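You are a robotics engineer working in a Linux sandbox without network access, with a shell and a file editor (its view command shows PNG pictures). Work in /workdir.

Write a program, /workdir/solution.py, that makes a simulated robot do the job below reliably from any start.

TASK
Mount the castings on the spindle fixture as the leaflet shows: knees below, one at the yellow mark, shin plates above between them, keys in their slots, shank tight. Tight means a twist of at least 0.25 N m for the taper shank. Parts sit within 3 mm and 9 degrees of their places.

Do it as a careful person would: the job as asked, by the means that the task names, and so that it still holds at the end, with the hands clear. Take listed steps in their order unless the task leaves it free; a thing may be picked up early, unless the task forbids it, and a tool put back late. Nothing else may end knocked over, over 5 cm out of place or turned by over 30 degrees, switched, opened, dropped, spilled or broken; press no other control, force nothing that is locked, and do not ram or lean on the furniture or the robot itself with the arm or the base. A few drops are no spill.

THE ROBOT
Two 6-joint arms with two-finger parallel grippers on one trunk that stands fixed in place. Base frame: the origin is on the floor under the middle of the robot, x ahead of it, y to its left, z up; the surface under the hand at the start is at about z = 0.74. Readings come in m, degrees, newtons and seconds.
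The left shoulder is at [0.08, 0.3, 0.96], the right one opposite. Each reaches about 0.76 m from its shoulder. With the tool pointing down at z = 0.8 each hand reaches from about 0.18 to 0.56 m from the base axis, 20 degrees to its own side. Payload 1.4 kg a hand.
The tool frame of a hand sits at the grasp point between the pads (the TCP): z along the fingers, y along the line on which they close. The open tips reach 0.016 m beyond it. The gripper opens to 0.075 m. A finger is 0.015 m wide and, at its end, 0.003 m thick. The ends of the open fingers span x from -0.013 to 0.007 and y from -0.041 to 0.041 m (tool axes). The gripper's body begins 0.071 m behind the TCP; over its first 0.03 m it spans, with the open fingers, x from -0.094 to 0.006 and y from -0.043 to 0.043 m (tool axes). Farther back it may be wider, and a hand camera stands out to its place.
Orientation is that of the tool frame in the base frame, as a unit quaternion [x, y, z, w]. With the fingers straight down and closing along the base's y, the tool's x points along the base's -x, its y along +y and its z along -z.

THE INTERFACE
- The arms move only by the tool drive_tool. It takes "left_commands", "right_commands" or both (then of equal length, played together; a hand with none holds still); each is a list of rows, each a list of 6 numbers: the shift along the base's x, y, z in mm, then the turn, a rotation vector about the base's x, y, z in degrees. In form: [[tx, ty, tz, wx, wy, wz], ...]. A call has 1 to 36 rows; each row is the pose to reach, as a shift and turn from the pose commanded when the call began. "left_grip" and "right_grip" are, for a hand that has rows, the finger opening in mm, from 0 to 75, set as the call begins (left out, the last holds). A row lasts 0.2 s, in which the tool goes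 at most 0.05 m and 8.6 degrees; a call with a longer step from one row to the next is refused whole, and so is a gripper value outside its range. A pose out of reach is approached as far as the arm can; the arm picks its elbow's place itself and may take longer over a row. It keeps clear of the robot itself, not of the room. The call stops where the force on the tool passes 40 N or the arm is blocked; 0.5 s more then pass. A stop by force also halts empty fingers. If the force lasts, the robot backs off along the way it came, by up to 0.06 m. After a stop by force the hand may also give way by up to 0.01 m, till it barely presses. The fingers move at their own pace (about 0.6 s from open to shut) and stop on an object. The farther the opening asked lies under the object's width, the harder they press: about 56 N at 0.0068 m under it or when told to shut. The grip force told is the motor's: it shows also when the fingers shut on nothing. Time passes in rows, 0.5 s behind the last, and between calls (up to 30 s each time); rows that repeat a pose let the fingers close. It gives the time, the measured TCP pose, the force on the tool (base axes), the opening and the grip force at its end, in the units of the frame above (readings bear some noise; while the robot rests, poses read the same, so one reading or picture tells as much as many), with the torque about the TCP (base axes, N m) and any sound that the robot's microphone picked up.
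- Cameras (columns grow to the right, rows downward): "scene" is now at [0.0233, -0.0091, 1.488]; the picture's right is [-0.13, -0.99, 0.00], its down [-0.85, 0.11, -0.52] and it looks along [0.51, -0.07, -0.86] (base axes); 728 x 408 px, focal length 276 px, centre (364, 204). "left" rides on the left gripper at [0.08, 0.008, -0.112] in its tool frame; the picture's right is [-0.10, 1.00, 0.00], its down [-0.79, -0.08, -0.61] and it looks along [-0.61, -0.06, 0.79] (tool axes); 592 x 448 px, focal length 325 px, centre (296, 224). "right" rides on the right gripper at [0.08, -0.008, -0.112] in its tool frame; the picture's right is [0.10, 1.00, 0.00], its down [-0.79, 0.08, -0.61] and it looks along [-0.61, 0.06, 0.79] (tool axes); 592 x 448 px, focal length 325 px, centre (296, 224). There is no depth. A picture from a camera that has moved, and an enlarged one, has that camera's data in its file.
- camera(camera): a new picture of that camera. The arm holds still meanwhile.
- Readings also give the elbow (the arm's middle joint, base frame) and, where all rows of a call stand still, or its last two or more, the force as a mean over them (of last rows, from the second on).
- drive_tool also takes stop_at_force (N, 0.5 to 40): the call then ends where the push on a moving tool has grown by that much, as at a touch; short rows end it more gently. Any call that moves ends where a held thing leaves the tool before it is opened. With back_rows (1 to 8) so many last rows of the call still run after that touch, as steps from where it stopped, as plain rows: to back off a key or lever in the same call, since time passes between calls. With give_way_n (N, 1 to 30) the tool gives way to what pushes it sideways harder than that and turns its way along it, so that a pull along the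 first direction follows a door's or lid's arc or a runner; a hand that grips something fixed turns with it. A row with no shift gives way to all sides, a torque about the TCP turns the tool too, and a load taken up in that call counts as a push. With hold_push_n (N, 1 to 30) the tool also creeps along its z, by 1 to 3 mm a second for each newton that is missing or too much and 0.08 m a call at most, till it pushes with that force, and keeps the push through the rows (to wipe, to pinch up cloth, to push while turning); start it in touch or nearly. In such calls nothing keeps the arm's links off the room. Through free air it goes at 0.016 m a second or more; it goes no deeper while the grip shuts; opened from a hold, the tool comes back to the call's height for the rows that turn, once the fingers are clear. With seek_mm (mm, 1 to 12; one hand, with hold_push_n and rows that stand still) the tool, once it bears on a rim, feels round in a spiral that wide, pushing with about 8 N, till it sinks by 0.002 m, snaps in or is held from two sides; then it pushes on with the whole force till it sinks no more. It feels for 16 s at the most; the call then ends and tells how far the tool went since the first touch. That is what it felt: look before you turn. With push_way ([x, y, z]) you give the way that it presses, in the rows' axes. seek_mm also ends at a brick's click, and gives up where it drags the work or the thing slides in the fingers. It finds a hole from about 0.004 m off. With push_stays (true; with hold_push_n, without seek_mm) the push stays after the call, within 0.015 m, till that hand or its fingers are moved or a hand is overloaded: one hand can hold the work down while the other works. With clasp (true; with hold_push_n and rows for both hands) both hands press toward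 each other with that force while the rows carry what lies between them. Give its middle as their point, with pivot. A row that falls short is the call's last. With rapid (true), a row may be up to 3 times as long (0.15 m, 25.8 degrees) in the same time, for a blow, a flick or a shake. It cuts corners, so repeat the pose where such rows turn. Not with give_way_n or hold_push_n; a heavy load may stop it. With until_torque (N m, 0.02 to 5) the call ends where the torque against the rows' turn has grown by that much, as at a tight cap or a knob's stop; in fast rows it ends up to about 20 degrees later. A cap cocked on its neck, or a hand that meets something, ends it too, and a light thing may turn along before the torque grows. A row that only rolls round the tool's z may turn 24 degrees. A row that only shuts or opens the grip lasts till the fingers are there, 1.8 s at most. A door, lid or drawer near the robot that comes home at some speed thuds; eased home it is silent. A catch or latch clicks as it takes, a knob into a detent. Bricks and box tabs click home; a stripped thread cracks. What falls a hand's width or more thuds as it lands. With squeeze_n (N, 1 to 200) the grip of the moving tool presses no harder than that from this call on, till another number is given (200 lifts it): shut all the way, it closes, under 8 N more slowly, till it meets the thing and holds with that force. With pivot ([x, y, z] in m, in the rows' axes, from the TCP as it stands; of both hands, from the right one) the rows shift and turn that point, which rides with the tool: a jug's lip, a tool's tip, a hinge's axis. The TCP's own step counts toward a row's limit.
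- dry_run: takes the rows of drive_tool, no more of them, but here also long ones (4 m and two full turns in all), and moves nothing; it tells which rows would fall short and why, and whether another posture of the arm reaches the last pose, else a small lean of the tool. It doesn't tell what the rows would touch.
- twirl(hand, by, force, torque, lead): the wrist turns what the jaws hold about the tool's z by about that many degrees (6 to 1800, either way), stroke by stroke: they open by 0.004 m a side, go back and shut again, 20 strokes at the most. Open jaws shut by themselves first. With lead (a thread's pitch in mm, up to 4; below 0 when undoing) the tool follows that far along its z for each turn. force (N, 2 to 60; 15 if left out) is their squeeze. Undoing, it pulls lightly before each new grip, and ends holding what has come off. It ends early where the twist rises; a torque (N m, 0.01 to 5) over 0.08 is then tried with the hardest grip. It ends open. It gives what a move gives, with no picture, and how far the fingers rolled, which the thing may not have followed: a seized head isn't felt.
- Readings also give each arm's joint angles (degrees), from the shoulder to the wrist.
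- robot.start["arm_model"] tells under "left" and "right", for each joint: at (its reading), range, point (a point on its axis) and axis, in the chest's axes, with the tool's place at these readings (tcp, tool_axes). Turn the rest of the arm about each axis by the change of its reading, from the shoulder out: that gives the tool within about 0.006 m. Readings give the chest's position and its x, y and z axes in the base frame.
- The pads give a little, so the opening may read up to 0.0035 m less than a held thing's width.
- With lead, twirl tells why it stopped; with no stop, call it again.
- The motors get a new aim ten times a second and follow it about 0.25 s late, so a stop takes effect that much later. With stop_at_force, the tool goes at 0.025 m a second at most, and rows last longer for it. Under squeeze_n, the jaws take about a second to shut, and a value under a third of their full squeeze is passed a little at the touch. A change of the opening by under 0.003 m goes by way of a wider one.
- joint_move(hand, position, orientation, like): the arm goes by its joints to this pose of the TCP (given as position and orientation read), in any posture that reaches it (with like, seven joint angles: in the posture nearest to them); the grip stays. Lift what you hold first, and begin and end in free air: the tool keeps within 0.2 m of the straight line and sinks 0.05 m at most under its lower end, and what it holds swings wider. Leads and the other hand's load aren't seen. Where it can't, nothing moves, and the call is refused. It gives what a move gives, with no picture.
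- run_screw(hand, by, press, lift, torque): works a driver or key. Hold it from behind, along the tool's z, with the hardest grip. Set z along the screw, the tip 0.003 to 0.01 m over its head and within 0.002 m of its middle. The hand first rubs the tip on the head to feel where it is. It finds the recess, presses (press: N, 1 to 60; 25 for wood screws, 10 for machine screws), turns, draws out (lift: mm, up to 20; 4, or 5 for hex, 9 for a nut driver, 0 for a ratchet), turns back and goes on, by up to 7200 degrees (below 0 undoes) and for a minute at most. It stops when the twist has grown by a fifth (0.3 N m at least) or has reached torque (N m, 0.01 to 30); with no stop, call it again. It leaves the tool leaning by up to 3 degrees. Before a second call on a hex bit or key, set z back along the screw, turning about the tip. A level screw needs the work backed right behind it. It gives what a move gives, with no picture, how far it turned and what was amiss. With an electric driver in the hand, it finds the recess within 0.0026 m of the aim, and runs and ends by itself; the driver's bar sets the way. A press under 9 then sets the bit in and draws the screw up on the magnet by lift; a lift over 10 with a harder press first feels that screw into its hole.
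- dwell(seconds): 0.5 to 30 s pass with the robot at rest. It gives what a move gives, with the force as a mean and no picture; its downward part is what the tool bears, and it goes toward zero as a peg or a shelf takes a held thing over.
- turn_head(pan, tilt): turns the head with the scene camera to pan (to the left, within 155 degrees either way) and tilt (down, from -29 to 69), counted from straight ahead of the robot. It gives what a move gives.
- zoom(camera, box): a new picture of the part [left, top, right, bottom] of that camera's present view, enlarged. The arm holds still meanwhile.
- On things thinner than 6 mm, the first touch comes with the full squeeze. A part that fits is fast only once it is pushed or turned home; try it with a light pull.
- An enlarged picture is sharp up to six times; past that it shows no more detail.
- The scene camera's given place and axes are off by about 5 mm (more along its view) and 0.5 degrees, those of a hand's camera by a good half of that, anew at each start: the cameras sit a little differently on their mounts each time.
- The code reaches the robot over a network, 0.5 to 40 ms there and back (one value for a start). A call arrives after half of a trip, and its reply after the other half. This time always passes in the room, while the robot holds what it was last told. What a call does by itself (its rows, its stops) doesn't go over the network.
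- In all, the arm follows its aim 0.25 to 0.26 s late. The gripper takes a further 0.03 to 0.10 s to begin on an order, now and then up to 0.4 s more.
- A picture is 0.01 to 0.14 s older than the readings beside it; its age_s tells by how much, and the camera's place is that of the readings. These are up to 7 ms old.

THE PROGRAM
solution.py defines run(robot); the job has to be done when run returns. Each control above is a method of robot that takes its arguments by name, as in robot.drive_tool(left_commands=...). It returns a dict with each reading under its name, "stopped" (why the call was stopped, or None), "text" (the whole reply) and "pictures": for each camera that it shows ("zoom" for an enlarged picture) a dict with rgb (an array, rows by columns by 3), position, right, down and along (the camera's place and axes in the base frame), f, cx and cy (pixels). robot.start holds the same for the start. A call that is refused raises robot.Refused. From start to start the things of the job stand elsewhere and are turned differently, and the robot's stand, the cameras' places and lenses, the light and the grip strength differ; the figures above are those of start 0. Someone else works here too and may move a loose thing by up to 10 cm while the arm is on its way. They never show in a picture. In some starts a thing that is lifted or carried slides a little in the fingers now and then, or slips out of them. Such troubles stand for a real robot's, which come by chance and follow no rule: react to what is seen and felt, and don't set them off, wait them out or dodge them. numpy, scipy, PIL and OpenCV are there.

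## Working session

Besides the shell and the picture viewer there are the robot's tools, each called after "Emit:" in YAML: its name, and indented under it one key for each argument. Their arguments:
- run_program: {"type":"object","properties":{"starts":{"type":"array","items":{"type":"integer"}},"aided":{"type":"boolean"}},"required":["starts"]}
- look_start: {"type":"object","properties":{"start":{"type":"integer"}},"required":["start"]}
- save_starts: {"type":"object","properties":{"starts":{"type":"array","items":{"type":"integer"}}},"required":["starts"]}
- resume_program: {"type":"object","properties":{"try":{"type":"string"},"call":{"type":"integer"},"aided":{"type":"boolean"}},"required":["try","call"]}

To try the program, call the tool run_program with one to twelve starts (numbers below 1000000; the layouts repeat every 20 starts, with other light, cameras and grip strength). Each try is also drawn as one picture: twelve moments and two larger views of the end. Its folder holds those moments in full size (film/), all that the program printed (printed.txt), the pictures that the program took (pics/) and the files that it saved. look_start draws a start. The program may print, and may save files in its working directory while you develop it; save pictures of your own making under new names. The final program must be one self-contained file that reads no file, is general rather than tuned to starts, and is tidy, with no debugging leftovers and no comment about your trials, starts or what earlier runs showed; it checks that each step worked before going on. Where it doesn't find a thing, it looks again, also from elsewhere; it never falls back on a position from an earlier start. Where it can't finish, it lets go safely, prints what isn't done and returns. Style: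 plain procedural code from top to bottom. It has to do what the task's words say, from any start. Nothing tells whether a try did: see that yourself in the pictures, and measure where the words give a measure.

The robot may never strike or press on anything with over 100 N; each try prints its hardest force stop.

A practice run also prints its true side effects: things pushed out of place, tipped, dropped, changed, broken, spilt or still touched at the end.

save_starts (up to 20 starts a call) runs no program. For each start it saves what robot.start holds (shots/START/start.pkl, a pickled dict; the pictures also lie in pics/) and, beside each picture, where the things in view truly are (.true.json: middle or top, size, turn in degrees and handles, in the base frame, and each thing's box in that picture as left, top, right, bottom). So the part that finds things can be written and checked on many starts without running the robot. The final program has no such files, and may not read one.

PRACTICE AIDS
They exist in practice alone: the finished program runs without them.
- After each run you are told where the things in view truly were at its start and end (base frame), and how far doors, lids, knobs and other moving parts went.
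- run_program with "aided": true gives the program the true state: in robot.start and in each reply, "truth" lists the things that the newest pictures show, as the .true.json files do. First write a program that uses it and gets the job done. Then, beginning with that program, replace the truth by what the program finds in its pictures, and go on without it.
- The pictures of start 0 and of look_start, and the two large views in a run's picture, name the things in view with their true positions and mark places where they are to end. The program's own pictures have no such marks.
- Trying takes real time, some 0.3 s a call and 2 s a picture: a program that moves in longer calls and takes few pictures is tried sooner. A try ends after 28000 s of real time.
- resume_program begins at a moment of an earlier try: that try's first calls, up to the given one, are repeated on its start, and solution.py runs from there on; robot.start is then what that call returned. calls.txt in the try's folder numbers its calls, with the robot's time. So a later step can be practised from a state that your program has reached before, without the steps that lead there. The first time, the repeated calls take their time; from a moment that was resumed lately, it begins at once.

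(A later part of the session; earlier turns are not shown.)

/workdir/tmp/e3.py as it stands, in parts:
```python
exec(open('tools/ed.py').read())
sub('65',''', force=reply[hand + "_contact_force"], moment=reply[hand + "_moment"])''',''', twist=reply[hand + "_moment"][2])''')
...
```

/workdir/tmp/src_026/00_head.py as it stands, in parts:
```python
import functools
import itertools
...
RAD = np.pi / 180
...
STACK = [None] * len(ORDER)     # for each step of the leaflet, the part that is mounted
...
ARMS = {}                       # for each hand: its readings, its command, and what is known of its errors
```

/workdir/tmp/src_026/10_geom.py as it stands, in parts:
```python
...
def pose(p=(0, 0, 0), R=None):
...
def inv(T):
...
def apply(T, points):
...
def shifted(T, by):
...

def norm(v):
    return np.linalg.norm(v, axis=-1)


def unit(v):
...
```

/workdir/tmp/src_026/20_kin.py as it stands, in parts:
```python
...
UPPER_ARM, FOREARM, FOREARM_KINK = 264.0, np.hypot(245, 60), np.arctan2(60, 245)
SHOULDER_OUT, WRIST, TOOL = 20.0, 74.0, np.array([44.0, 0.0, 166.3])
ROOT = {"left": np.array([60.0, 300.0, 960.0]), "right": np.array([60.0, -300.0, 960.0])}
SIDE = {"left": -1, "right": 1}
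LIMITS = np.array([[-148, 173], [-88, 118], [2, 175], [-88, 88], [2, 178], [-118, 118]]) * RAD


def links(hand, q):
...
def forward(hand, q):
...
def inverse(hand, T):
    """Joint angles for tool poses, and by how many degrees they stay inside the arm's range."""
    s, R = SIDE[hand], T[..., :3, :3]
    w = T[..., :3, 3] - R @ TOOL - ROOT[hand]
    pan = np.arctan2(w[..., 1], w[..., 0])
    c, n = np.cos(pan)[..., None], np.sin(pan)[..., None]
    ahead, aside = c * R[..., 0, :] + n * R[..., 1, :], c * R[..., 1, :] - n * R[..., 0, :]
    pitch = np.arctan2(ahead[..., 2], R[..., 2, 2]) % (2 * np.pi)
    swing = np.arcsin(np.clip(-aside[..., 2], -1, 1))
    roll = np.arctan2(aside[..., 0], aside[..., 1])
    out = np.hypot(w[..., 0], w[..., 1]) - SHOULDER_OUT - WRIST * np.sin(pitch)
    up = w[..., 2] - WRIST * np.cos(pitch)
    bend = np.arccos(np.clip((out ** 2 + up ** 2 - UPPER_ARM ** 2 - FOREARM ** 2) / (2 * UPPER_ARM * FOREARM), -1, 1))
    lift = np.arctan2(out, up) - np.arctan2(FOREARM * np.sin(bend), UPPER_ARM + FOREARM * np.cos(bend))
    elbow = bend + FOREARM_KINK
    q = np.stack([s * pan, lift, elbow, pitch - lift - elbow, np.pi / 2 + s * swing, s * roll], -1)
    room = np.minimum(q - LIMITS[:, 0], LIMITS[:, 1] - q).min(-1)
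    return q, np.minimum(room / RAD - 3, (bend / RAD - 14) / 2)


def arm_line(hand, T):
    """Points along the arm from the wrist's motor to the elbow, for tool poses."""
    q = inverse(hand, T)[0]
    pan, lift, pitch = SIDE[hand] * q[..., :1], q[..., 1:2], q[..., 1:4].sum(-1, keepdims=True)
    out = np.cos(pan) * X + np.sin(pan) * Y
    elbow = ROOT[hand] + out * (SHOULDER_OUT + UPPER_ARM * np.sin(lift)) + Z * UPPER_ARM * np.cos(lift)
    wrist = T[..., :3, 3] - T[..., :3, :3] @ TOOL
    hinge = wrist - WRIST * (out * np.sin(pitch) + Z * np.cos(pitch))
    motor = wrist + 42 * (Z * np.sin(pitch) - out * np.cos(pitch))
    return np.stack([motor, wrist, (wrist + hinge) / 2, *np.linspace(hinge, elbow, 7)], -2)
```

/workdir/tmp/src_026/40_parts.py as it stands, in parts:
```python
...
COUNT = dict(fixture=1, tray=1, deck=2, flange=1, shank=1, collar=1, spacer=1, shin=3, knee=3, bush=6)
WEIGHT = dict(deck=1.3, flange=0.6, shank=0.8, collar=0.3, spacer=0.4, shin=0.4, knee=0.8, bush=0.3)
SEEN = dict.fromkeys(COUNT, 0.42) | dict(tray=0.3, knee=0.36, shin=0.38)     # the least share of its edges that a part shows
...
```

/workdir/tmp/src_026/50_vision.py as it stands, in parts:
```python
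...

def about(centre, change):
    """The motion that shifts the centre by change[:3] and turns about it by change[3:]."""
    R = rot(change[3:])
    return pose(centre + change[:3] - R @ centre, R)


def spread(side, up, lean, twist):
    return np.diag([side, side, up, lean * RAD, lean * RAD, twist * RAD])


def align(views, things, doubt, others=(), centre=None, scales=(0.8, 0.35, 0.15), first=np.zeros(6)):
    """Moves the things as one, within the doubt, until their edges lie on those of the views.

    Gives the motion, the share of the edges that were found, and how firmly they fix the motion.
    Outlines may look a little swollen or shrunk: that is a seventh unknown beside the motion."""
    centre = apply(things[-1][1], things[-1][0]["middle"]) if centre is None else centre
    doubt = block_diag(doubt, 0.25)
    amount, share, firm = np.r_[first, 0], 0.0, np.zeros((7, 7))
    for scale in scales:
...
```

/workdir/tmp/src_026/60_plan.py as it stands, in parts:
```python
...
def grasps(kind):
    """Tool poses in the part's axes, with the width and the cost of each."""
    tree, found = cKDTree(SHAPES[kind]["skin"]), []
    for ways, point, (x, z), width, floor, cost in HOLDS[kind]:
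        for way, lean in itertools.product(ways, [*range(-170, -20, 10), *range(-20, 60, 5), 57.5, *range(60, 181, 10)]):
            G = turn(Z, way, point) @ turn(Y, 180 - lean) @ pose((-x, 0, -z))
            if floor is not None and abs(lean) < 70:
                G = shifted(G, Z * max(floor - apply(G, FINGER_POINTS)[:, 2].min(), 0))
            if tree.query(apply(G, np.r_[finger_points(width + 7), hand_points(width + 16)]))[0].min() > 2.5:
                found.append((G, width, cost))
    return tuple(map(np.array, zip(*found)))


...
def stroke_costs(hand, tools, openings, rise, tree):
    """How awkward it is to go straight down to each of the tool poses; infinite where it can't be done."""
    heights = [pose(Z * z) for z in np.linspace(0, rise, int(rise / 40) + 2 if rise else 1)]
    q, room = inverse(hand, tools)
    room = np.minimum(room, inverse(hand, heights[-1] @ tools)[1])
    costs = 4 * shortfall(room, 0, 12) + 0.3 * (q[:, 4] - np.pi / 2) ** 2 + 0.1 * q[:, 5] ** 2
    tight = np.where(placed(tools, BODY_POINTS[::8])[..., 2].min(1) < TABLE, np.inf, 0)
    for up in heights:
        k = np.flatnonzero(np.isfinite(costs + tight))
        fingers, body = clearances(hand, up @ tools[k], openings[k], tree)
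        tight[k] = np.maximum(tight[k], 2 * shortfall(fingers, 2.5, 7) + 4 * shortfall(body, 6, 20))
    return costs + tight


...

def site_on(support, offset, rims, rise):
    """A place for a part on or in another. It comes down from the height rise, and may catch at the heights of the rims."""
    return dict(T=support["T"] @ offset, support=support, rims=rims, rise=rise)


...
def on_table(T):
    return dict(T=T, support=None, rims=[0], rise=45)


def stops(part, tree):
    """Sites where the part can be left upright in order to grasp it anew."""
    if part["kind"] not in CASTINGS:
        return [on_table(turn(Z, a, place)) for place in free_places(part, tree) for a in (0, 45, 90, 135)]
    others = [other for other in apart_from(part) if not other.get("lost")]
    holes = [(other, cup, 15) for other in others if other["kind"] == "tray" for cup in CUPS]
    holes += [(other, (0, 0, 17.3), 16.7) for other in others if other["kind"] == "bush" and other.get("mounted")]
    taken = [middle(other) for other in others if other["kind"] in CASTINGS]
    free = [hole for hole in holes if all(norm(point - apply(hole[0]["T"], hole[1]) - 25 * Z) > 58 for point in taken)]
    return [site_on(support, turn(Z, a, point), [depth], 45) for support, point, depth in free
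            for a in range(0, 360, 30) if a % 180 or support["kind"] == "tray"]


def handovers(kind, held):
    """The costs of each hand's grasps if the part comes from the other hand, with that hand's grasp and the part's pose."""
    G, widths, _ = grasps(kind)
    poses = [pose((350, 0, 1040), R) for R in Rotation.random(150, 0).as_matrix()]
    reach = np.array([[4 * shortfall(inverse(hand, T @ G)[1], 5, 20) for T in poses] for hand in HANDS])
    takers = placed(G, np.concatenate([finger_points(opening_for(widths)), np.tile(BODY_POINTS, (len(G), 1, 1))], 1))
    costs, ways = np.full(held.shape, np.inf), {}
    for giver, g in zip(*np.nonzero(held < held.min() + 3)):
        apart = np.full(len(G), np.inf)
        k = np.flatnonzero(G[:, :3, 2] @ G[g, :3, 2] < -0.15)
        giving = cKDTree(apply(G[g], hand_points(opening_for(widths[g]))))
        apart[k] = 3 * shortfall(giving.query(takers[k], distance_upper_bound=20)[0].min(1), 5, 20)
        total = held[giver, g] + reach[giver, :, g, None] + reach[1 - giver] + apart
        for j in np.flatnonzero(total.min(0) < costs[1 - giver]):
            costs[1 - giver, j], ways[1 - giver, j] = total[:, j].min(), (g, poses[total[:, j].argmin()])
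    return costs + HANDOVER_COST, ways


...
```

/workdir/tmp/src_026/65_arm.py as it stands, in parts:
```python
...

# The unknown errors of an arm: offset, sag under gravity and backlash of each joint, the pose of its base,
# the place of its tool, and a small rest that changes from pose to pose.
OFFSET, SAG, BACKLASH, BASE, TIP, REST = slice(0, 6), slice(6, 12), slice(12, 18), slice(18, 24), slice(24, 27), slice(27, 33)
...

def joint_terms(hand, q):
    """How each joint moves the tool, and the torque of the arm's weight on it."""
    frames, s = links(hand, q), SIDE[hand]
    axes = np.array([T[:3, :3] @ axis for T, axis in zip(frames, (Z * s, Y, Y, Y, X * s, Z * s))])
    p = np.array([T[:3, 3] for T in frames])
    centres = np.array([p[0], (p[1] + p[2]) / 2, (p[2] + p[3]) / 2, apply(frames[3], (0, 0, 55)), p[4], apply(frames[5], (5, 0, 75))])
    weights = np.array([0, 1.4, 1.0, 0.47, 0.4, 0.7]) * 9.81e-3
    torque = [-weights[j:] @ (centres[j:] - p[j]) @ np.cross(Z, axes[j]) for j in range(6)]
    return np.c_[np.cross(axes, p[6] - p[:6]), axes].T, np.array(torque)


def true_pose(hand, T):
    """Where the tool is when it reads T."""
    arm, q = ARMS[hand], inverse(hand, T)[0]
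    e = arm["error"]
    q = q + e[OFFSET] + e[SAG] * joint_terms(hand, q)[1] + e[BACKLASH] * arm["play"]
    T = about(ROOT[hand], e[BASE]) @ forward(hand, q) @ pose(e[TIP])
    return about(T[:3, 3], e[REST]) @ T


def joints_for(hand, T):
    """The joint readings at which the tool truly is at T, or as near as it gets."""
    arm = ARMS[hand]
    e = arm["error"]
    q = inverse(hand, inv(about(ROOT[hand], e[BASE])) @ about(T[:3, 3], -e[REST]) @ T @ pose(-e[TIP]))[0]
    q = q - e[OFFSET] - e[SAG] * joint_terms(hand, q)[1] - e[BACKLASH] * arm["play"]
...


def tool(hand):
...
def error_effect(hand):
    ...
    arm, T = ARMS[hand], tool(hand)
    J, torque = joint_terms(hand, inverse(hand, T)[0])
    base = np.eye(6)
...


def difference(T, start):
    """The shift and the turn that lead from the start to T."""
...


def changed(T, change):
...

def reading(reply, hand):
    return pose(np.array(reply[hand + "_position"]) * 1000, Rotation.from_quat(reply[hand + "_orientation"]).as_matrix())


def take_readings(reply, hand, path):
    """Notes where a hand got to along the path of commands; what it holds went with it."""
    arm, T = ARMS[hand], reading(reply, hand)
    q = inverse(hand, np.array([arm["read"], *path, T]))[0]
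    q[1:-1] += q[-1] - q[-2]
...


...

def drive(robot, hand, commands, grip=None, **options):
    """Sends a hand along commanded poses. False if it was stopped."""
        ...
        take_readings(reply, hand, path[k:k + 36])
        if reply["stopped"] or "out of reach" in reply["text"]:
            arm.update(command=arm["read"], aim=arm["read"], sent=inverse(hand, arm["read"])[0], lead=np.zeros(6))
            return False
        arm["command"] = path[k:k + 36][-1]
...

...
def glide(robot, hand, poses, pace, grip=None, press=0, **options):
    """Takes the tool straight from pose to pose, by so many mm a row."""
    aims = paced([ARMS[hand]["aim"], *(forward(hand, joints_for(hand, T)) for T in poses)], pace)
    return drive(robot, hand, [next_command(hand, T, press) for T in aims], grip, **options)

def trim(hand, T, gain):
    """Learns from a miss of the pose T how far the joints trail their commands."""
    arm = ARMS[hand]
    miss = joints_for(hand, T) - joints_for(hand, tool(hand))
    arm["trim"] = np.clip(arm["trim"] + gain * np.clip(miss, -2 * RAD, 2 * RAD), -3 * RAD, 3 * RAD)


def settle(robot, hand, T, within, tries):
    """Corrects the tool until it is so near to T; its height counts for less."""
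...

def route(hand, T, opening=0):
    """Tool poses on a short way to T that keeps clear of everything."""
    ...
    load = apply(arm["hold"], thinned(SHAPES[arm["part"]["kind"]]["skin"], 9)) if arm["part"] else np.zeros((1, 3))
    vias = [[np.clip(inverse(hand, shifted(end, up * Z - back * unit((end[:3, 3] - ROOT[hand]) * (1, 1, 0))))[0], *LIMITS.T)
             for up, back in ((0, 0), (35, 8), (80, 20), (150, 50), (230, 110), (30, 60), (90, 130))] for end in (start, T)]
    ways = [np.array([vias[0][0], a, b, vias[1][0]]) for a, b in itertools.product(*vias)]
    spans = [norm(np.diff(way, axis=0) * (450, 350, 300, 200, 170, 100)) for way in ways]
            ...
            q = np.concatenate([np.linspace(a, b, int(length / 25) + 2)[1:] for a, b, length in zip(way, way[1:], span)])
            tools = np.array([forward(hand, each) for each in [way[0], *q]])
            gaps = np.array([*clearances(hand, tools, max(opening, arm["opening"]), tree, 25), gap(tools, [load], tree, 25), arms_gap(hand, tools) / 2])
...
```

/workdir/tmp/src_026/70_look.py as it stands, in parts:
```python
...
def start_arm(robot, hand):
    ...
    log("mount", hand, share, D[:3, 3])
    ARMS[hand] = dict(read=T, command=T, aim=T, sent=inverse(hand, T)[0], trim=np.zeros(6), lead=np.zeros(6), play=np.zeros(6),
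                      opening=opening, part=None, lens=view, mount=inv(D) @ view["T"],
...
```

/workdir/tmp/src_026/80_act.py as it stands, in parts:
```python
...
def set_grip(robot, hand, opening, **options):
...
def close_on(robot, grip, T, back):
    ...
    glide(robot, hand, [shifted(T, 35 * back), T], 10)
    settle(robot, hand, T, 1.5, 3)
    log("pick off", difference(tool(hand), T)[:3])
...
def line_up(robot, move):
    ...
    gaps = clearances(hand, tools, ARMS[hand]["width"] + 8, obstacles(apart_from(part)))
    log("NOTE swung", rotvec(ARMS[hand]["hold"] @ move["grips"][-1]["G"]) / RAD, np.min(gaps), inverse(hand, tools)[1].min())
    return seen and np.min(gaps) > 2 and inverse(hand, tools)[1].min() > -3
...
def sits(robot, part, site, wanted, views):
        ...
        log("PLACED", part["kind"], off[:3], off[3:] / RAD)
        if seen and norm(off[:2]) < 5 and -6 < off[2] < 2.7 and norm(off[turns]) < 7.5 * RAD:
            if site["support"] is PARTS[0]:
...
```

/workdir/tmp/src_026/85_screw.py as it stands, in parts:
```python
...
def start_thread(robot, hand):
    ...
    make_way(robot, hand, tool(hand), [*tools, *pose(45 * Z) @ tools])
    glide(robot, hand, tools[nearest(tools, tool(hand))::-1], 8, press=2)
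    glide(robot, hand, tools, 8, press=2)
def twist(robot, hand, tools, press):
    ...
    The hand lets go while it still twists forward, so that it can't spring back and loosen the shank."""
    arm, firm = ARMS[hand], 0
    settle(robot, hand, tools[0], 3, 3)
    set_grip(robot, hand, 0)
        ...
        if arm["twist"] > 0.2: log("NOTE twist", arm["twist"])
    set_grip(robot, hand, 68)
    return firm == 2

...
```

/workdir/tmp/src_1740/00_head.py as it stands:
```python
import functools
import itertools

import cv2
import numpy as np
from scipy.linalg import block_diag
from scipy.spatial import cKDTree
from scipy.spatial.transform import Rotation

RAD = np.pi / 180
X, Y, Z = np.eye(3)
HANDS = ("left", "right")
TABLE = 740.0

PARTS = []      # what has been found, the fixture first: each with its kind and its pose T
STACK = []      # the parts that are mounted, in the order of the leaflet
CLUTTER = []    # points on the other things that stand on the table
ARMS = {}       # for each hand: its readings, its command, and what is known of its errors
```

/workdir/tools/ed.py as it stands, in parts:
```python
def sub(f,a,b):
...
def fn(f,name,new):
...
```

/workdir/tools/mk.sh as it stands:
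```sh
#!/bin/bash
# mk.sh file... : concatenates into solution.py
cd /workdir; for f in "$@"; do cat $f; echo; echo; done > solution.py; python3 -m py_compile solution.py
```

```bash
cd /workdir; cat > exp/e13.py <<'E'
def run(robot):
    np.set_printoptions(precision=1,suppress=True,linewidth=170)
    def show(tag,r): print(tag,r['time_s'],*[np.array(r[h+'_position'])*1000 for h in ('left','right')],r['stopped'],[l[:200] for l in r['text'].split('\n') if not l.startswith(('left','right','chest','time','head','stop'))]); return r
    def loop(): 
        rows=[[0,0,z,0,0,0] for z in (20,40,60,40,20,10,5,0)]
        return show('loop',robot.drive_tool(left_commands=rows,right_commands=rows))
    def jm(r,h): return show('jm',robot.joint_move(hand=h,position=r[h+'_position'],orientation=r[h+'_orientation'],like=r[h+'_joint angles']))
    s=show('start',robot.start); loop()
    r=show('up',robot.drive_tool(right_commands=[[0,0,z,0,0,0] for z in (20,40,50)]))
    r=jm(r,'right'); jm(s,'right'); loop()
    r=show('stop',robot.drive_tool(right_commands=[[0,0,z,0,0,z/5] for z in (20,40,60,80)],until_torque=0.02))
    r=show('stop',robot.drive_tool(right_commands=[[z,0,z,0,0,0] for z in (20,40)],stop_at_force=0.5))
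    loop(); jm(s,'right'); jm(s,'left'); loop()
E
tools/mk.sh src/00_head.py exp/e13.py
```

```text
(no output)
```

Emit:
run_program:
  starts: [40]
  aided: true

```text
start 40: the program ran to its end; ended at 15 s after 11 calls; force stops 0; side effects: none; picture: runs/027_start40/film.png
truly, at the start (base frame, m): star deck middle [0.568, -0.209, 0.752], turned -88.0 degrees; socket bush middle [0.307, -0.024, 0.757], turned -69.0 degrees; small knee casting middle [0.554, 0.277, 0.78], turned -33.0 degrees; socket bush middle [0.606, 0.016, 0.757], turned 54.0 degrees; small knee casting middle [0.592, 0.23, 0.781], turned -89.0 degrees; socket bush middle [0.393, -0.11, 0.757], turned 143.0 degrees; small knee casting middle [0.592, 0.144, 0.781], turned -83.0 degrees; star deck middle [0.624, -0.462, 0.752], turned 99.0 degrees; socket bush middle [0.434, 0.271, 0.757], turned -43.0 degrees; small shin plate middle [0.511, 0.314, 0.77], turned -99.0 degrees; socket bush middle [0.48, 0.055, 0.757], turned 52.0 degrees; small shin plate middle [0.511, 0.229, 0.77], turned -80.0 degrees; socket bush middle [0.395, -0.17, 0.757], turned 162.0 degrees; small shin plate middle [0.512, 0.144, 0.77], turned -83.0 degrees; spacer tube middle [0.317, -0.126, 0.772], turned -148.0 degrees; collar middle [0.423, -0.252, 0.751], turned -154.0 degrees
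truly, at the end (base frame, m): star deck middle [0.568, -0.209, 0.752], turned -88.0 degrees; socket bush middle [0.307, -0.024, 0.757], turned -69.0 degrees; small knee casting middle [0.554, 0.277, 0.78], turned -33.0 degrees; socket bush middle [0.606, 0.016, 0.757], turned 54.0 degrees; small knee casting middle [0.592, 0.23, 0.781], turned -89.0 degrees; socket bush middle [0.393, -0.11, 0.757], turned 143.0 degrees; small knee casting middle [0.592, 0.144, 0.781], turned -83.0 degrees; star deck middle [0.624, -0.462, 0.752], turned 99.0 degrees; socket bush middle [0.434, 0.271, 0.757], turned -43.0 degrees; small shin plate middle [0.511, 0.314, 0.77], turned -99.0 degrees; socket bush middle [0.48, 0.055, 0.757], turned 52.0 degrees; small shin plate middle [0.511, 0.229, 0.77], turned -80.0 degrees; socket bush middle [0.395, -0.17, 0.757], turned 162.0 degrees; small shin plate middle [0.512, 0.144, 0.77], turned -83.0 degrees; spacer tube middle [0.317, -0.126, 0.772], turned -148.0 degrees; collar middle [0.423, -0.252, 0.751], turned -154.0 degrees
start 0.0 [398.3 298.9 882.8] [ 397.4 -301.7  882.4] None []
loop 2.1 [399.  299.3 886.1] [ 397.7 -302.2  885.4] None []
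up 3.3 [398.7 299.  885.8] [ 396.3 -301.2  929. ] None []
jm 4.0 [398.7 298.9 885.7] [ 397.  -301.7  929.2] None []
jm 4.8 [398.6 299.  885.7] [ 398.6 -301.1  884.3] None []
loop 7.0 [399.1 299.  885.8] [ 397.6 -301.7  885.2] None []
stop 9.1 [398.8 299.  885.7] [ 397.1 -302.5  959.4] None []
stop 9.8 [398.7 298.9 885.9] [ 397.4 -302.3  959.7] stopped in row 1 (right hand): the force on the tool changed by as much as was asked; the commanded pose now lies on the row's line, as far along as the tool got []
loop 11.0 [398.5 298.4 941.8] [ 395.2 -302.  1009.4] None []
jm 12.0 [398.3 298.3 942.6] [ 399.4 -301.3  884.4] None []
jm 12.9 [399.4 299.4 884.6] [ 399.  -301.1  884.4] None []
loop 15.0 [398.4 298.8 885.6] [ 398.1 -300.2  884.5] None []
```

```bash
cd /workdir; cat > tmp/e4.py <<'E'
exec(open('tools/ed.py').read())
import re
# --- kinematics with the learnt errors
s=open('src/65_arm.py').read(); a=s.index('# The unknown errors'); b=s.index('def joint_terms'); block=s[a:b].rstrip()+'\n'; open('src/65_arm.py','w').write(s[:a]+s[b:])
sub('20','''[-118, 118]]) * RAD
''','''[-118, 118]]) * RAD

'''+block)
sub('20','''    """Joint angles for tool poses, and by how many degrees they stay inside the arm's range."""''','''    """Joint angles for tool poses, both as they are read."""''')
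sub('20','''    q = np.stack([s * pan, lift, elbow, pitch - lift - elbow, np.pi / 2 + s * swing, s * roll], -1)
    room = np.minimum(q - LIMITS[:, 0], LIMITS[:, 1] - q).min(-1)
    return q, np.minimum(room / RAD - 3, (bend / RAD - 14) / 2)
''','''    return np.stack([s * pan, lift, elbow, pitch - lift - elbow, np.pi / 2 + s * swing, s * roll], -1)


def base_of(hand):
    return about(ROOT[hand], ARMS[hand]["error"][BASE])


def tool_at(hand, q):
    """Where the tool truly is at these true joint angles."""
    return base_of(hand) @ forward(hand, q) @ pose(ARMS[hand]["error"][TIP])


def posture(hand, T):
    """The true joint angles for true tool poses."""
    return inverse(hand, inv(base_of(hand)) @ T @ pose(-ARMS[hand]["error"][TIP]))


def leeway(hand, T):
    """By how many degrees the joints stay inside their range, for true tool poses."""
    q = posture(hand, T)
    read = q - ARMS[hand]["error"][OFFSET]
    inside = np.minimum(read - LIMITS[:, 0], LIMITS[:, 1] - read).min(-1)
    return np.minimum(inside / RAD - 3, ((q[..., 2] - FOREARM_KINK) / RAD - 14) / 2)
''')
sub('20','''    q = inverse(hand, T)[0]
    pan''','''    q = posture(hand, T)
    pan''')
sub('20','''elbow = ROOT[hand] + out * (SHOULDER_OUT + UPPER_ARM * np.sin(lift)) + Z * UPPER_ARM * np.cos(lift)''','''elbow = apply(base_of(hand), ROOT[hand] + out * (SHOULDER_OUT + UPPER_ARM * np.sin(lift)) + Z * UPPER_ARM * np.cos(lift))''')
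s=open('src/50_vision.py').read(); a=s.index('def about'); b=s.index('def spread'); ab=s[a:b]; c=s.index('def align'); sp=s[b:c]; open('src/50_vision.py','w').write(s[:a]+s[c:])
s=open('src/65_arm.py').read(); a=s.index('def difference'); b=s.index('def reading'); df=s[a:b]; open('src/65_arm.py','w').write(s[:a]+s[b:])
sp=sp.replace('twist):\n','twist):\n    """How far a pose may be off, in mm and degrees."""\n')
sub('10','def norm(v):',ab+df+sp+'def norm(v):')
sub('60','''    q, room = inverse(hand, tools)
    room = np.minimum(room, inverse(hand, heights[-1] @ tools)[1])
''','''    q, room = posture(hand, tools), np.minimum(leeway(hand, tools), leeway(hand, heights[-1] @ tools))
''')
sub('60','inverse(hand, T @ G)[1]','leeway(hand, T @ G)')
sub('60','abs(lean) < 70','-45 < lean < 70')
fn('65','true_pose','''
def true_pose(hand, T):
    """Where the tool is when it reads T."""
    e, q = ARMS[hand]["error"], inverse(hand, T)
    return changed(tool_at(hand, q + joint_errors(hand, q)), e[REST])
''')
sub('65','def true_pose(','''def joint_errors(hand, q):
    e = ARMS[hand]["error"]
    return e[OFFSET] + e[SAG] * joint_terms(hand, q)[1] + e[BACKLASH] * ARMS[hand]["play"]


def true_pose(''')
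fn('65','joints_for','''
def reading_for(hand, T):
    """The reading at which the tool truly is at T, or as near as it gets with the elbow a little bent."""
    q = posture(hand, changed(T, -ARMS[hand]["error"][REST]))
    q = q - joint_errors(hand, q)
    q[1:4] += max(FOREARM_KINK + 8 * RAD - q[2], 0) * np.array([-0.49, 1, -0.51])
    return forward(hand, np.clip(q, LIMITS[:, 0] + RAD, LIMITS[:, 1] - RAD))
''')
sub('65','joint_terms(hand, inverse(hand, T)[0])','joint_terms(hand, posture(hand, T))')
sub('65','*path, T]))[0]','*path, T]))')
sub('65','''        if reply["stopped"] or "out of reach" in reply["text"]:
            arm.update(command=arm["read"], aim=arm["read"], sent=inverse(hand, arm["read"])[0], lead=np.zeros(6))
            return False''','''        if reply["stopped"] or "out of reach" in reply["text"]:
            recover(robot, reply)
            return False''')
sub('65','def drive(','''def recover(robot, reply):
    """After a stop the commanded poses aren't known: they are set to those that are read. The stack may have been hit."""
    for hand, arm in ARMS.items():
        T = reading(reply, hand)
        arm.update(command=T, aim=T, sent=inverse(hand, T), lead=np.zeros(6))
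        with contextlib.suppress(robot.Refused):
            reply = robot.joint_move(hand=hand, position=reply[hand + "_position"], orientation=reply[hand + "_orientation"],
                                     like=reply[hand + "_joint angles"])
        take_readings(reply, hand, [])
    if STACK[0]:
        STACK[0]["lost"] = True


def drive(''')
sub('00','import functools','import contextlib\nimport functools')
sub('65','''    arm, q = ARMS[hand], inverse(hand, T)[0]
    J, torque = joint_terms(hand, q)
    q = q + arm["trim"]
''','''    arm, q = ARMS[hand], inverse(hand, T)
    J, torque = joint_terms(hand, q)
''')
sub('65','''*(forward(hand, joints_for(hand, T)) for T in poses)''','''*(reading_for(hand, changed(T, ARMS[hand]["trim"])) for T in poses)''')
fn('65','trim','''
def trim(hand, T, gain):
    """Learns from a miss of the pose T how far the tool trails its commands."""
    most = np.diag(spread(12, 15, 3, 3))
    ARMS[hand]["trim"] = np.clip(ARMS[hand]["trim"] + gain * difference(T, tool(hand)), -most, most)
''')
sub('65','''    vias = [[np.clip(inverse(hand, shifted(end, up * Z - back * unit((end[:3, 3] - ROOT[hand]) * (1, 1, 0))))[0], *LIMITS.T)
             for up, back in ((0, 0), (35, 8), (80, 20), (150, 50), (230, 110), (30, 60), (90, 130))] for end in (start, T)]
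''','''    vias = [ways_off(hand, end) for end in (start, T)]
''')
sub('65','def route(','''def ways_off(hand, T):
    """The posture at T, and postures by way of which the arm may leave it: above it, nearer the shoulder, or behind the tool."""
    out = unit((T[:3, 3] - ROOT[hand]) * (1, 1, 0))
    shifts = [up * Z - back * out for up, back in ((0, 0), (35, 8), (80, 20), (150, 50), (230, 110), (30, 60), (90, 130))]
    q = posture(hand, np.array([shifted(T, shift) for shift in (*shifts, 20 * Z - 70 * T[:3, 2])]))
    return np.clip(q, *LIMITS.T + ARMS[hand]["error"][OFFSET])


def route(''')
sub('65','forward(hand, each) for each','tool_at(hand, each) for each')
sub('70','sent=inverse(hand, T)[0]','sent=inverse(hand, T)')
sub('70','inverse(hand, tools)[1]','leeway(hand, tools)')
s=open('src/80_act.py').read(); open('src/80_act.py','w').write(s.replace('inverse(hand, tools)[1]','leeway(hand, tools)'))
# --- weights, stops
sub('40','WEIGHT = dict(deck=1.3, flange=0.6, shank=0.8, collar=0.3, spacer=0.4, shin=0.4, knee=0.8, bush=0.3)','WEIGHT = dict(deck=2.1, flange=1.5, shank=2.5, collar=0.1, spacer=1.1, shin=0.4, knee=1.5, bush=0.0)')
sub('60','''def site_on(support, offset, rims, rise):
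    """A place for a part on or in another. It comes down from the height rise, and may catch at the heights of the rims."""
    return dict(T=support["T"] @ offset, support=support, rims=rims, rise=rise)''','''def site_on(support, offset, rims, rise, play=7.5):
    """A place for a part on or in another.

    It comes down from the height rise, may catch at the heights of the rims, and may end askew by so many degrees of play."""
    return dict(T=support["T"] @ offset, support=support, rims=rims, rise=rise, play=play)''')
sub('60','rims=[0], rise=45)','rims=[0], rise=45, play=15)')
sub('60','[depth], 45) for','[depth], 45, 15) for')
sub('80','< 7.5 * RAD:','< site["play"] * RAD:')
sub('80','settle(robot, hand, T, 1.5, 3)','settle(robot, hand, T, 1.7, 4)')
# --- screw
sub('85','''    arm, firm = ARMS[hand], 0
''','''    arm, firm, step = ARMS[hand], 0, tools[:1]
''')
sub('85','''    set_grip(robot, hand, 68)
''','''    glide(robot, hand, step[-1:], 8, 68)
''')
s=open('src/85_screw.py').read(); open('src/85_screw.py','w').write(s.replace('press=2)','press=3.5)'))
E
python3 tmp/e4.py; grep -n "inverse(\|joints_for" src/*; tools/l.sh 026_start47 195 212 | cut -c1-120;  tools/l.sh 026_start42 486 503 | cut -c1-120
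```

```text
src/20_kin.py:29:def inverse(hand, T):
src/20_kin.py:58:    return inverse(hand, inv(base_of(hand)) @ T @ pose(-ARMS[hand]["error"][TIP]))
src/65_arm.py:21:    e, q = ARMS[hand]["error"], inverse(hand, T)
src/65_arm.py:53:    q = inverse(hand, np.array([arm["read"], *path, T]))
src/65_arm.py:79:        arm.update(command=T, aim=T, sent=inverse(hand, T), lead=np.zeros(6))
src/65_arm.py:122:    arm, q = ARMS[hand], inverse(hand, T)
src/70_look.py:24:    ARMS[hand] = dict(read=T, command=T, aim=T, sent=inverse(hand, T), trim=np.zeros(6), lead=np.zeros(6), play=np.zeros(6),
198 measure tray 0.67 [0.2 0.4 0.1] [0.2 0.2 -0 ] #28
198 measure knee 0.65 [-0.3 1.2 -3.1] [4.5 -0.3 -1.7] #29
198 off [-3.2 1.3 22.9 4.4 -0.6 -1.9] [-0.1 -0.9 -0.2 -0.6 -0 -0.2]
199 settled [0.5 0.6 19.3 -0.3 -0.1 -0 ]
200 down 11.3 [1.4 0.4 15.5 -0.5 -0.2 0.2]
201 eased [-1.2 0.5 14.8 0.3 0.5 -0.2]
202 down 8.82 [5.2 -1.4 15.2 -0.2 -1.4 -0 ]
203 eased [-1.4 0.1 15.6 0.1 0.3 -0.1]
204 down 8.82 [0.4 -0.6 12.8 -0.1 -0.1 -0 ]
205 eased [-5.7 0.6 1.8 -0.2 1.4 -0.3]
206 down -2.5 [-4.5 0.2 -0.1 0.2 0.8 -0.2]
211 bearings right 0.23 [-0.5 0.9 -0.6] [0 0.1 0 ] reach 2.51 1000
211 measure knee 0.49 [-6.5 -1.3 2 ] [1.5 -1.8 -0.5] #30
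211 PLACED knee [-5.4 -0.4 2 ] [1.5 -1.8 -0.5]
212 watch left 1.93 inf
487 measure bush 0.7 [-1.3 -0.8 2.1] [0.4 -1.6 -3.7] #81
487 off [-0.9 0.1 12.3 1 -1.6 -3.8] [0.3 -0.3 -0.1 0.3 0.2 0.1]
488 down 4.3 [0.9 -0.6 5 0.3 -0 -0.1]
489 down -2.5 [2.2 -2.1 -0.1 -0.2 -0.3 -0.3]
493 measure bush 0.68 [2.9 -4.6 0.3] [0.5 -0.9 6.5] #82
493 PLACED bush [3.1 -4.4 0.3] [0.5 -0.9 6.5]
494 watch left 1.79 11.38
497 watch left 3.15 5.32
500 watch left 3.47 6.53
503 measure bush 0.57 [5.6 -5 -1.2] [0.4 -0.4 6.3] #83
503 PLACED bush [5.7 -4.8 -1.2] [0.4 -0.4 6.3]
503 NOTE failed
503 MOVE 11 bush r goal 0.42 19 [419.3 115 755.8] tilt 50.13
```

```bash
cd /workdir && ls src tools tmp | head -100 && wc src/* && cat tools/b.sh && cat src/00_head.py src/10_geom.py src/20_kin.py
```

```text
src:
00_head.py
10_geom.py
20_kin.py
30_mesh.py
40_parts.py
45_hand.py
50_vision.py
55_find.py
60_plan.py
65_arm.py
70_look.py
80_act.py
85_screw.py
90_main.py

tmp:
55_old.py
a.png
b.png
c.png
cal.pkl
cal.py
cal2.py
cal3.py
cal32.pkl
cal34.pkl
cal38.pkl
cal39.pkl
cast.py
cfg.py
d.png
e.py
e1.py
e2.py
e3.py
e4.py
fallen.py
grip.py
grip2.py
knee0.pkl
knee13.pkl
knee15.pkl
knee2.pkl
lay0.pkl
lay1.pkl
lay10.pkl
lay11.pkl
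lay13.pkl
lay15.pkl
lay16.pkl
lay17.pkl
lay2.pkl
lay3.pkl
lay4.pkl
lay5.pkl
lay6.pkl
lay7.pkl
lay8.pkl
lay9.pkl
o0.png
o1.png
plan.py
q.py
sets.pkl
shares.py
src_025
src_026
src_1740
src_1900
surv.py
t.py
t1.py
t2.py
t3.npy
t3.py
t4.py
t5.py
t6.py
t7.py
t8.py

tools:
b.sh
c.py
cmds.py
crops.py
dev.py
ed.py
l.sh
lay.py
mk.sh
mont.py
pfit.py
s.sh
t_kin.py
truth.py
v.py
   23   144   886 src/00_head.py
   65   208  1525 src/10_geom.py
   80   601  3913 src/20_kin.py
   51   307  2552 src/30_mesh.py
  105   835  5815 src/40_parts.py
   69   454  3634 src/45_hand.py
  169  1211  8917 src/50_vision.py
  167  1156  9208 src/55_find.py
  180  1493 10382 src/60_plan.py
  207  1353 10187 src/65_arm.py
  255  1682 13356 src/70_look.py
  303  1987 15494 src/80_act.py
   68   482  3608 src/85_screw.py
  111   572  4747 src/90_main.py
 1853 12485 94224 total
#!/bin/bash
# b.sh UNTIL MOVES [rundir call] : dev build
cd /workdir; R=None; [ -n "$3" ] && R="('/workdir/runs/$3/state$4.pkl',$4)"
echo "UNTIL,MOVES,RESUME=$1,$2,$R" > tmp/cfg.py; rm -f STOP
tools/mk.sh src/*.py tmp/cfg.py exp/devrun.py $5
import contextlib
import functools
import itertools

import cv2
import numpy as np
from scipy.linalg import block_diag
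from scipy.spatial import cKDTree
from scipy.spatial.transform import Rotation

RAD = np.pi / 180
X, Y, Z = np.eye(3)
HANDS = ("left", "right")
TABLE = 740.0
ORDER = ["deck", *["bush"] * 3, *["knee"] * 3, "spacer", "deck", *["bush"] * 3, *["shin"] * 3, "collar", "flange", "shank"]

PARTS = []                      # what has been found, the fixture first: each with its kind and its pose T
STACK = [None] * len(ORDER)     # for each step of the leaflet, the part that is mounted
CLUTTER = []                    # points on the other things that stand on the table
SHUNNED = []                    # the hands and grasps that have failed on the present step
ARMS = {}                       # for each hand: its readings, its command, and what is known of its errors


# ---------------------------------------------------------------- poses (4 x 4 matrices, mm)

def rot(vector):
    return cv2.Rodrigues(np.asarray(vector, float))[0]


def rotvec(R):
    return Rotation.from_matrix(R[..., :3, :3]).as_rotvec()


def pose(p=(0, 0, 0), R=None):
    T = np.eye(4)
    T[:3, 3] = p
    if R is not None:
        T[:3, :3] = R
    return T


def turn(axis, degrees, p=(0, 0, 0)):
    return pose(p, rot(np.asarray(axis) * degrees * RAD))


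def inv(T):
    return pose(-T[:3, :3].T @ T[:3, 3], T[:3, :3].T)


def apply(T, points):
    return np.asarray(points) @ T[:3, :3].T + T[:3, 3]


def shifted(T, by):
    return pose(T[:3, 3] + by, T[:3, :3])


def about(centre, change):
    """The motion that shifts the centre by change[:3] and turns about it by change[3:]."""
    R = rot(change[3:])
    return pose(centre + change[:3] - R @ centre, R)


def difference(T, start):
    """The shift and the turn that lead from the start to T."""
    return np.r_[T[:3, 3] - start[:3, 3], rotvec(T[:3, :3] @ start[:3, :3].T)]


def changed(T, change):
    return about(T[:3, 3], change) @ T


def spread(side, up, lean, twist):
    """How far a pose may be off, in mm and degrees."""
    return np.diag([side, side, up, lean * RAD, lean * RAD, twist * RAD])


def norm(v):
    return np.linalg.norm(v, axis=-1)


def unit(v):
    return v / np.maximum(norm(v), 1e-9)[..., None]


def nearest(poses, T):
    """Which of the poses is turned most like T."""
    return norm(rotvec(poses @ inv(T))).argmin()
# ---------------------------------------------------------------- the arms' kinematics

UPPER_ARM, FOREARM, FOREARM_KINK = 264.0, np.hypot(245, 60), np.arctan2(60, 245)
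SHOULDER_OUT, WRIST, TOOL = 20.0, 74.0, np.array([44.0, 0.0, 166.3])
ROOT = {"left": np.array([60.0, 300.0, 960.0]), "right": np.array([60.0, -300.0, 960.0])}
SIDE = {"left": -1, "right": 1}
LIMITS = np.array([[-148, 173], [-88, 118], [2, 175], [-88, 88], [2, 178], [-118, 118]]) * RAD

# The unknown errors of an arm: offset, sag under gravity and backlash of each joint, the pose of its base,
# the place of its tool, and a small rest that changes from pose to pose.
OFFSET, SAG, BACKLASH, BASE, TIP, REST = slice(0, 6), slice(6, 12), slice(12, 18), slice(18, 24), slice(24, 27), slice(27, 33)
ERROR_SPREAD = np.r_[np.array([0.8, 0.7, 1, 2.5, 2, 3, 0, 0.15, 0.5, 0.5, 1.2, 0.4, 0.15, 0.04, 0.03, 0.04, 0.1, 0.1]) * RAD,
                     13, 8, 4, 0.3 * RAD, 0.8 * RAD, 0, 2, 2, 2, np.diag(spread(0.9, 0.9, 0.25, 0.25))]


def links(hand, q):
    """The frames of the six joints and of the tool."""
    s = SIDE[hand]
    steps = (pose(ROOT[hand], rot(Z * s * q[0])), pose(X * SHOULDER_OUT, rot(Y * q[1])),
             pose(Z * UPPER_ARM, rot(Y * q[2])), pose((-60, 0, 245), rot(Y * q[3])),
             pose(Z * WRIST, rot(X * s * (q[4] - np.pi / 2))), pose(R=rot(Z * s * q[5])), pose(TOOL))
    return list(itertools.accumulate(steps, np.matmul))


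def forward(hand, q):
    return links(hand, q)[-1]


def inverse(hand, T):
    """Joint angles for tool poses, both as they are read."""
    s, R = SIDE[hand], T[..., :3, :3]
    w = T[..., :3, 3] - R @ TOOL - ROOT[hand]
    pan = np.arctan2(w[..., 1], w[..., 0])
    c, n = np.cos(pan)[..., None], np.sin(pan)[..., None]
    ahead, aside = c * R[..., 0, :] + n * R[..., 1, :], c * R[..., 1, :] - n * R[..., 0, :]
    pitch = np.arctan2(ahead[..., 2], R[..., 2, 2]) % (2 * np.pi)
    swing = np.arcsin(np.clip(-aside[..., 2], -1, 1))
    roll = np.arctan2(aside[..., 0], aside[..., 1])
    out = np.hypot(w[..., 0], w[..., 1]) - SHOULDER_OUT - WRIST * np.sin(pitch)
    up = w[..., 2] - WRIST * np.cos(pitch)
    bend = np.arccos(np.clip((out ** 2 + up ** 2 - UPPER_ARM ** 2 - FOREARM ** 2) / (2 * UPPER_ARM * FOREARM), -1, 1))
    lift = np.arctan2(out, up) - np.arctan2(FOREARM * np.sin(bend), UPPER_ARM + FOREARM * np.cos(bend))
    elbow = bend + FOREARM_KINK
    return np.stack([s * pan, lift, elbow, pitch - lift - elbow, np.pi / 2 + s * swing, s * roll], -1)


def base_of(hand):
    return about(ROOT[hand], ARMS[hand]["error"][BASE])


def tool_at(hand, q):
    """Where the tool truly is at these true joint angles."""
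    return base_of(hand) @ forward(hand, q) @ pose(ARMS[hand]["error"][TIP])


def posture(hand, T):
    """The true joint angles for true tool poses."""
    return inverse(hand, inv(base_of(hand)) @ T @ pose(-ARMS[hand]["error"][TIP]))


def leeway(hand, T):
    """By how many degrees the joints stay inside their range, for true tool poses."""
    q = posture(hand, T)
    read = q - ARMS[hand]["error"][OFFSET]
    inside = np.minimum(read - LIMITS[:, 0], LIMITS[:, 1] - read).min(-1)
    return np.minimum(inside / RAD - 3, ((q[..., 2] - FOREARM_KINK) / RAD - 14) / 2)


def arm_line(hand, T):
    """Points along the arm from the wrist's motor to the elbow, for tool poses."""
    q = posture(hand, T)
    pan, lift, pitch = SIDE[hand] * q[..., :1], q[..., 1:2], q[..., 1:4].sum(-1, keepdims=True)
    out = np.cos(pan) * X + np.sin(pan) * Y
    elbow = apply(base_of(hand), ROOT[hand] + out * (SHOULDER_OUT + UPPER_ARM * np.sin(lift)) + Z * UPPER_ARM * np.cos(lift))
    wrist = T[..., :3, 3] - T[..., :3, :3] @ TOOL
    hinge = wrist - WRIST * (out * np.sin(pitch) + Z * np.cos(pitch))
    motor = wrist + 42 * (Z * np.sin(pitch) - out * np.cos(pitch))
    return np.stack([motor, wrist, (wrist + hinge) / 2, *np.linspace(hinge, elbow, 7)], -2)
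```

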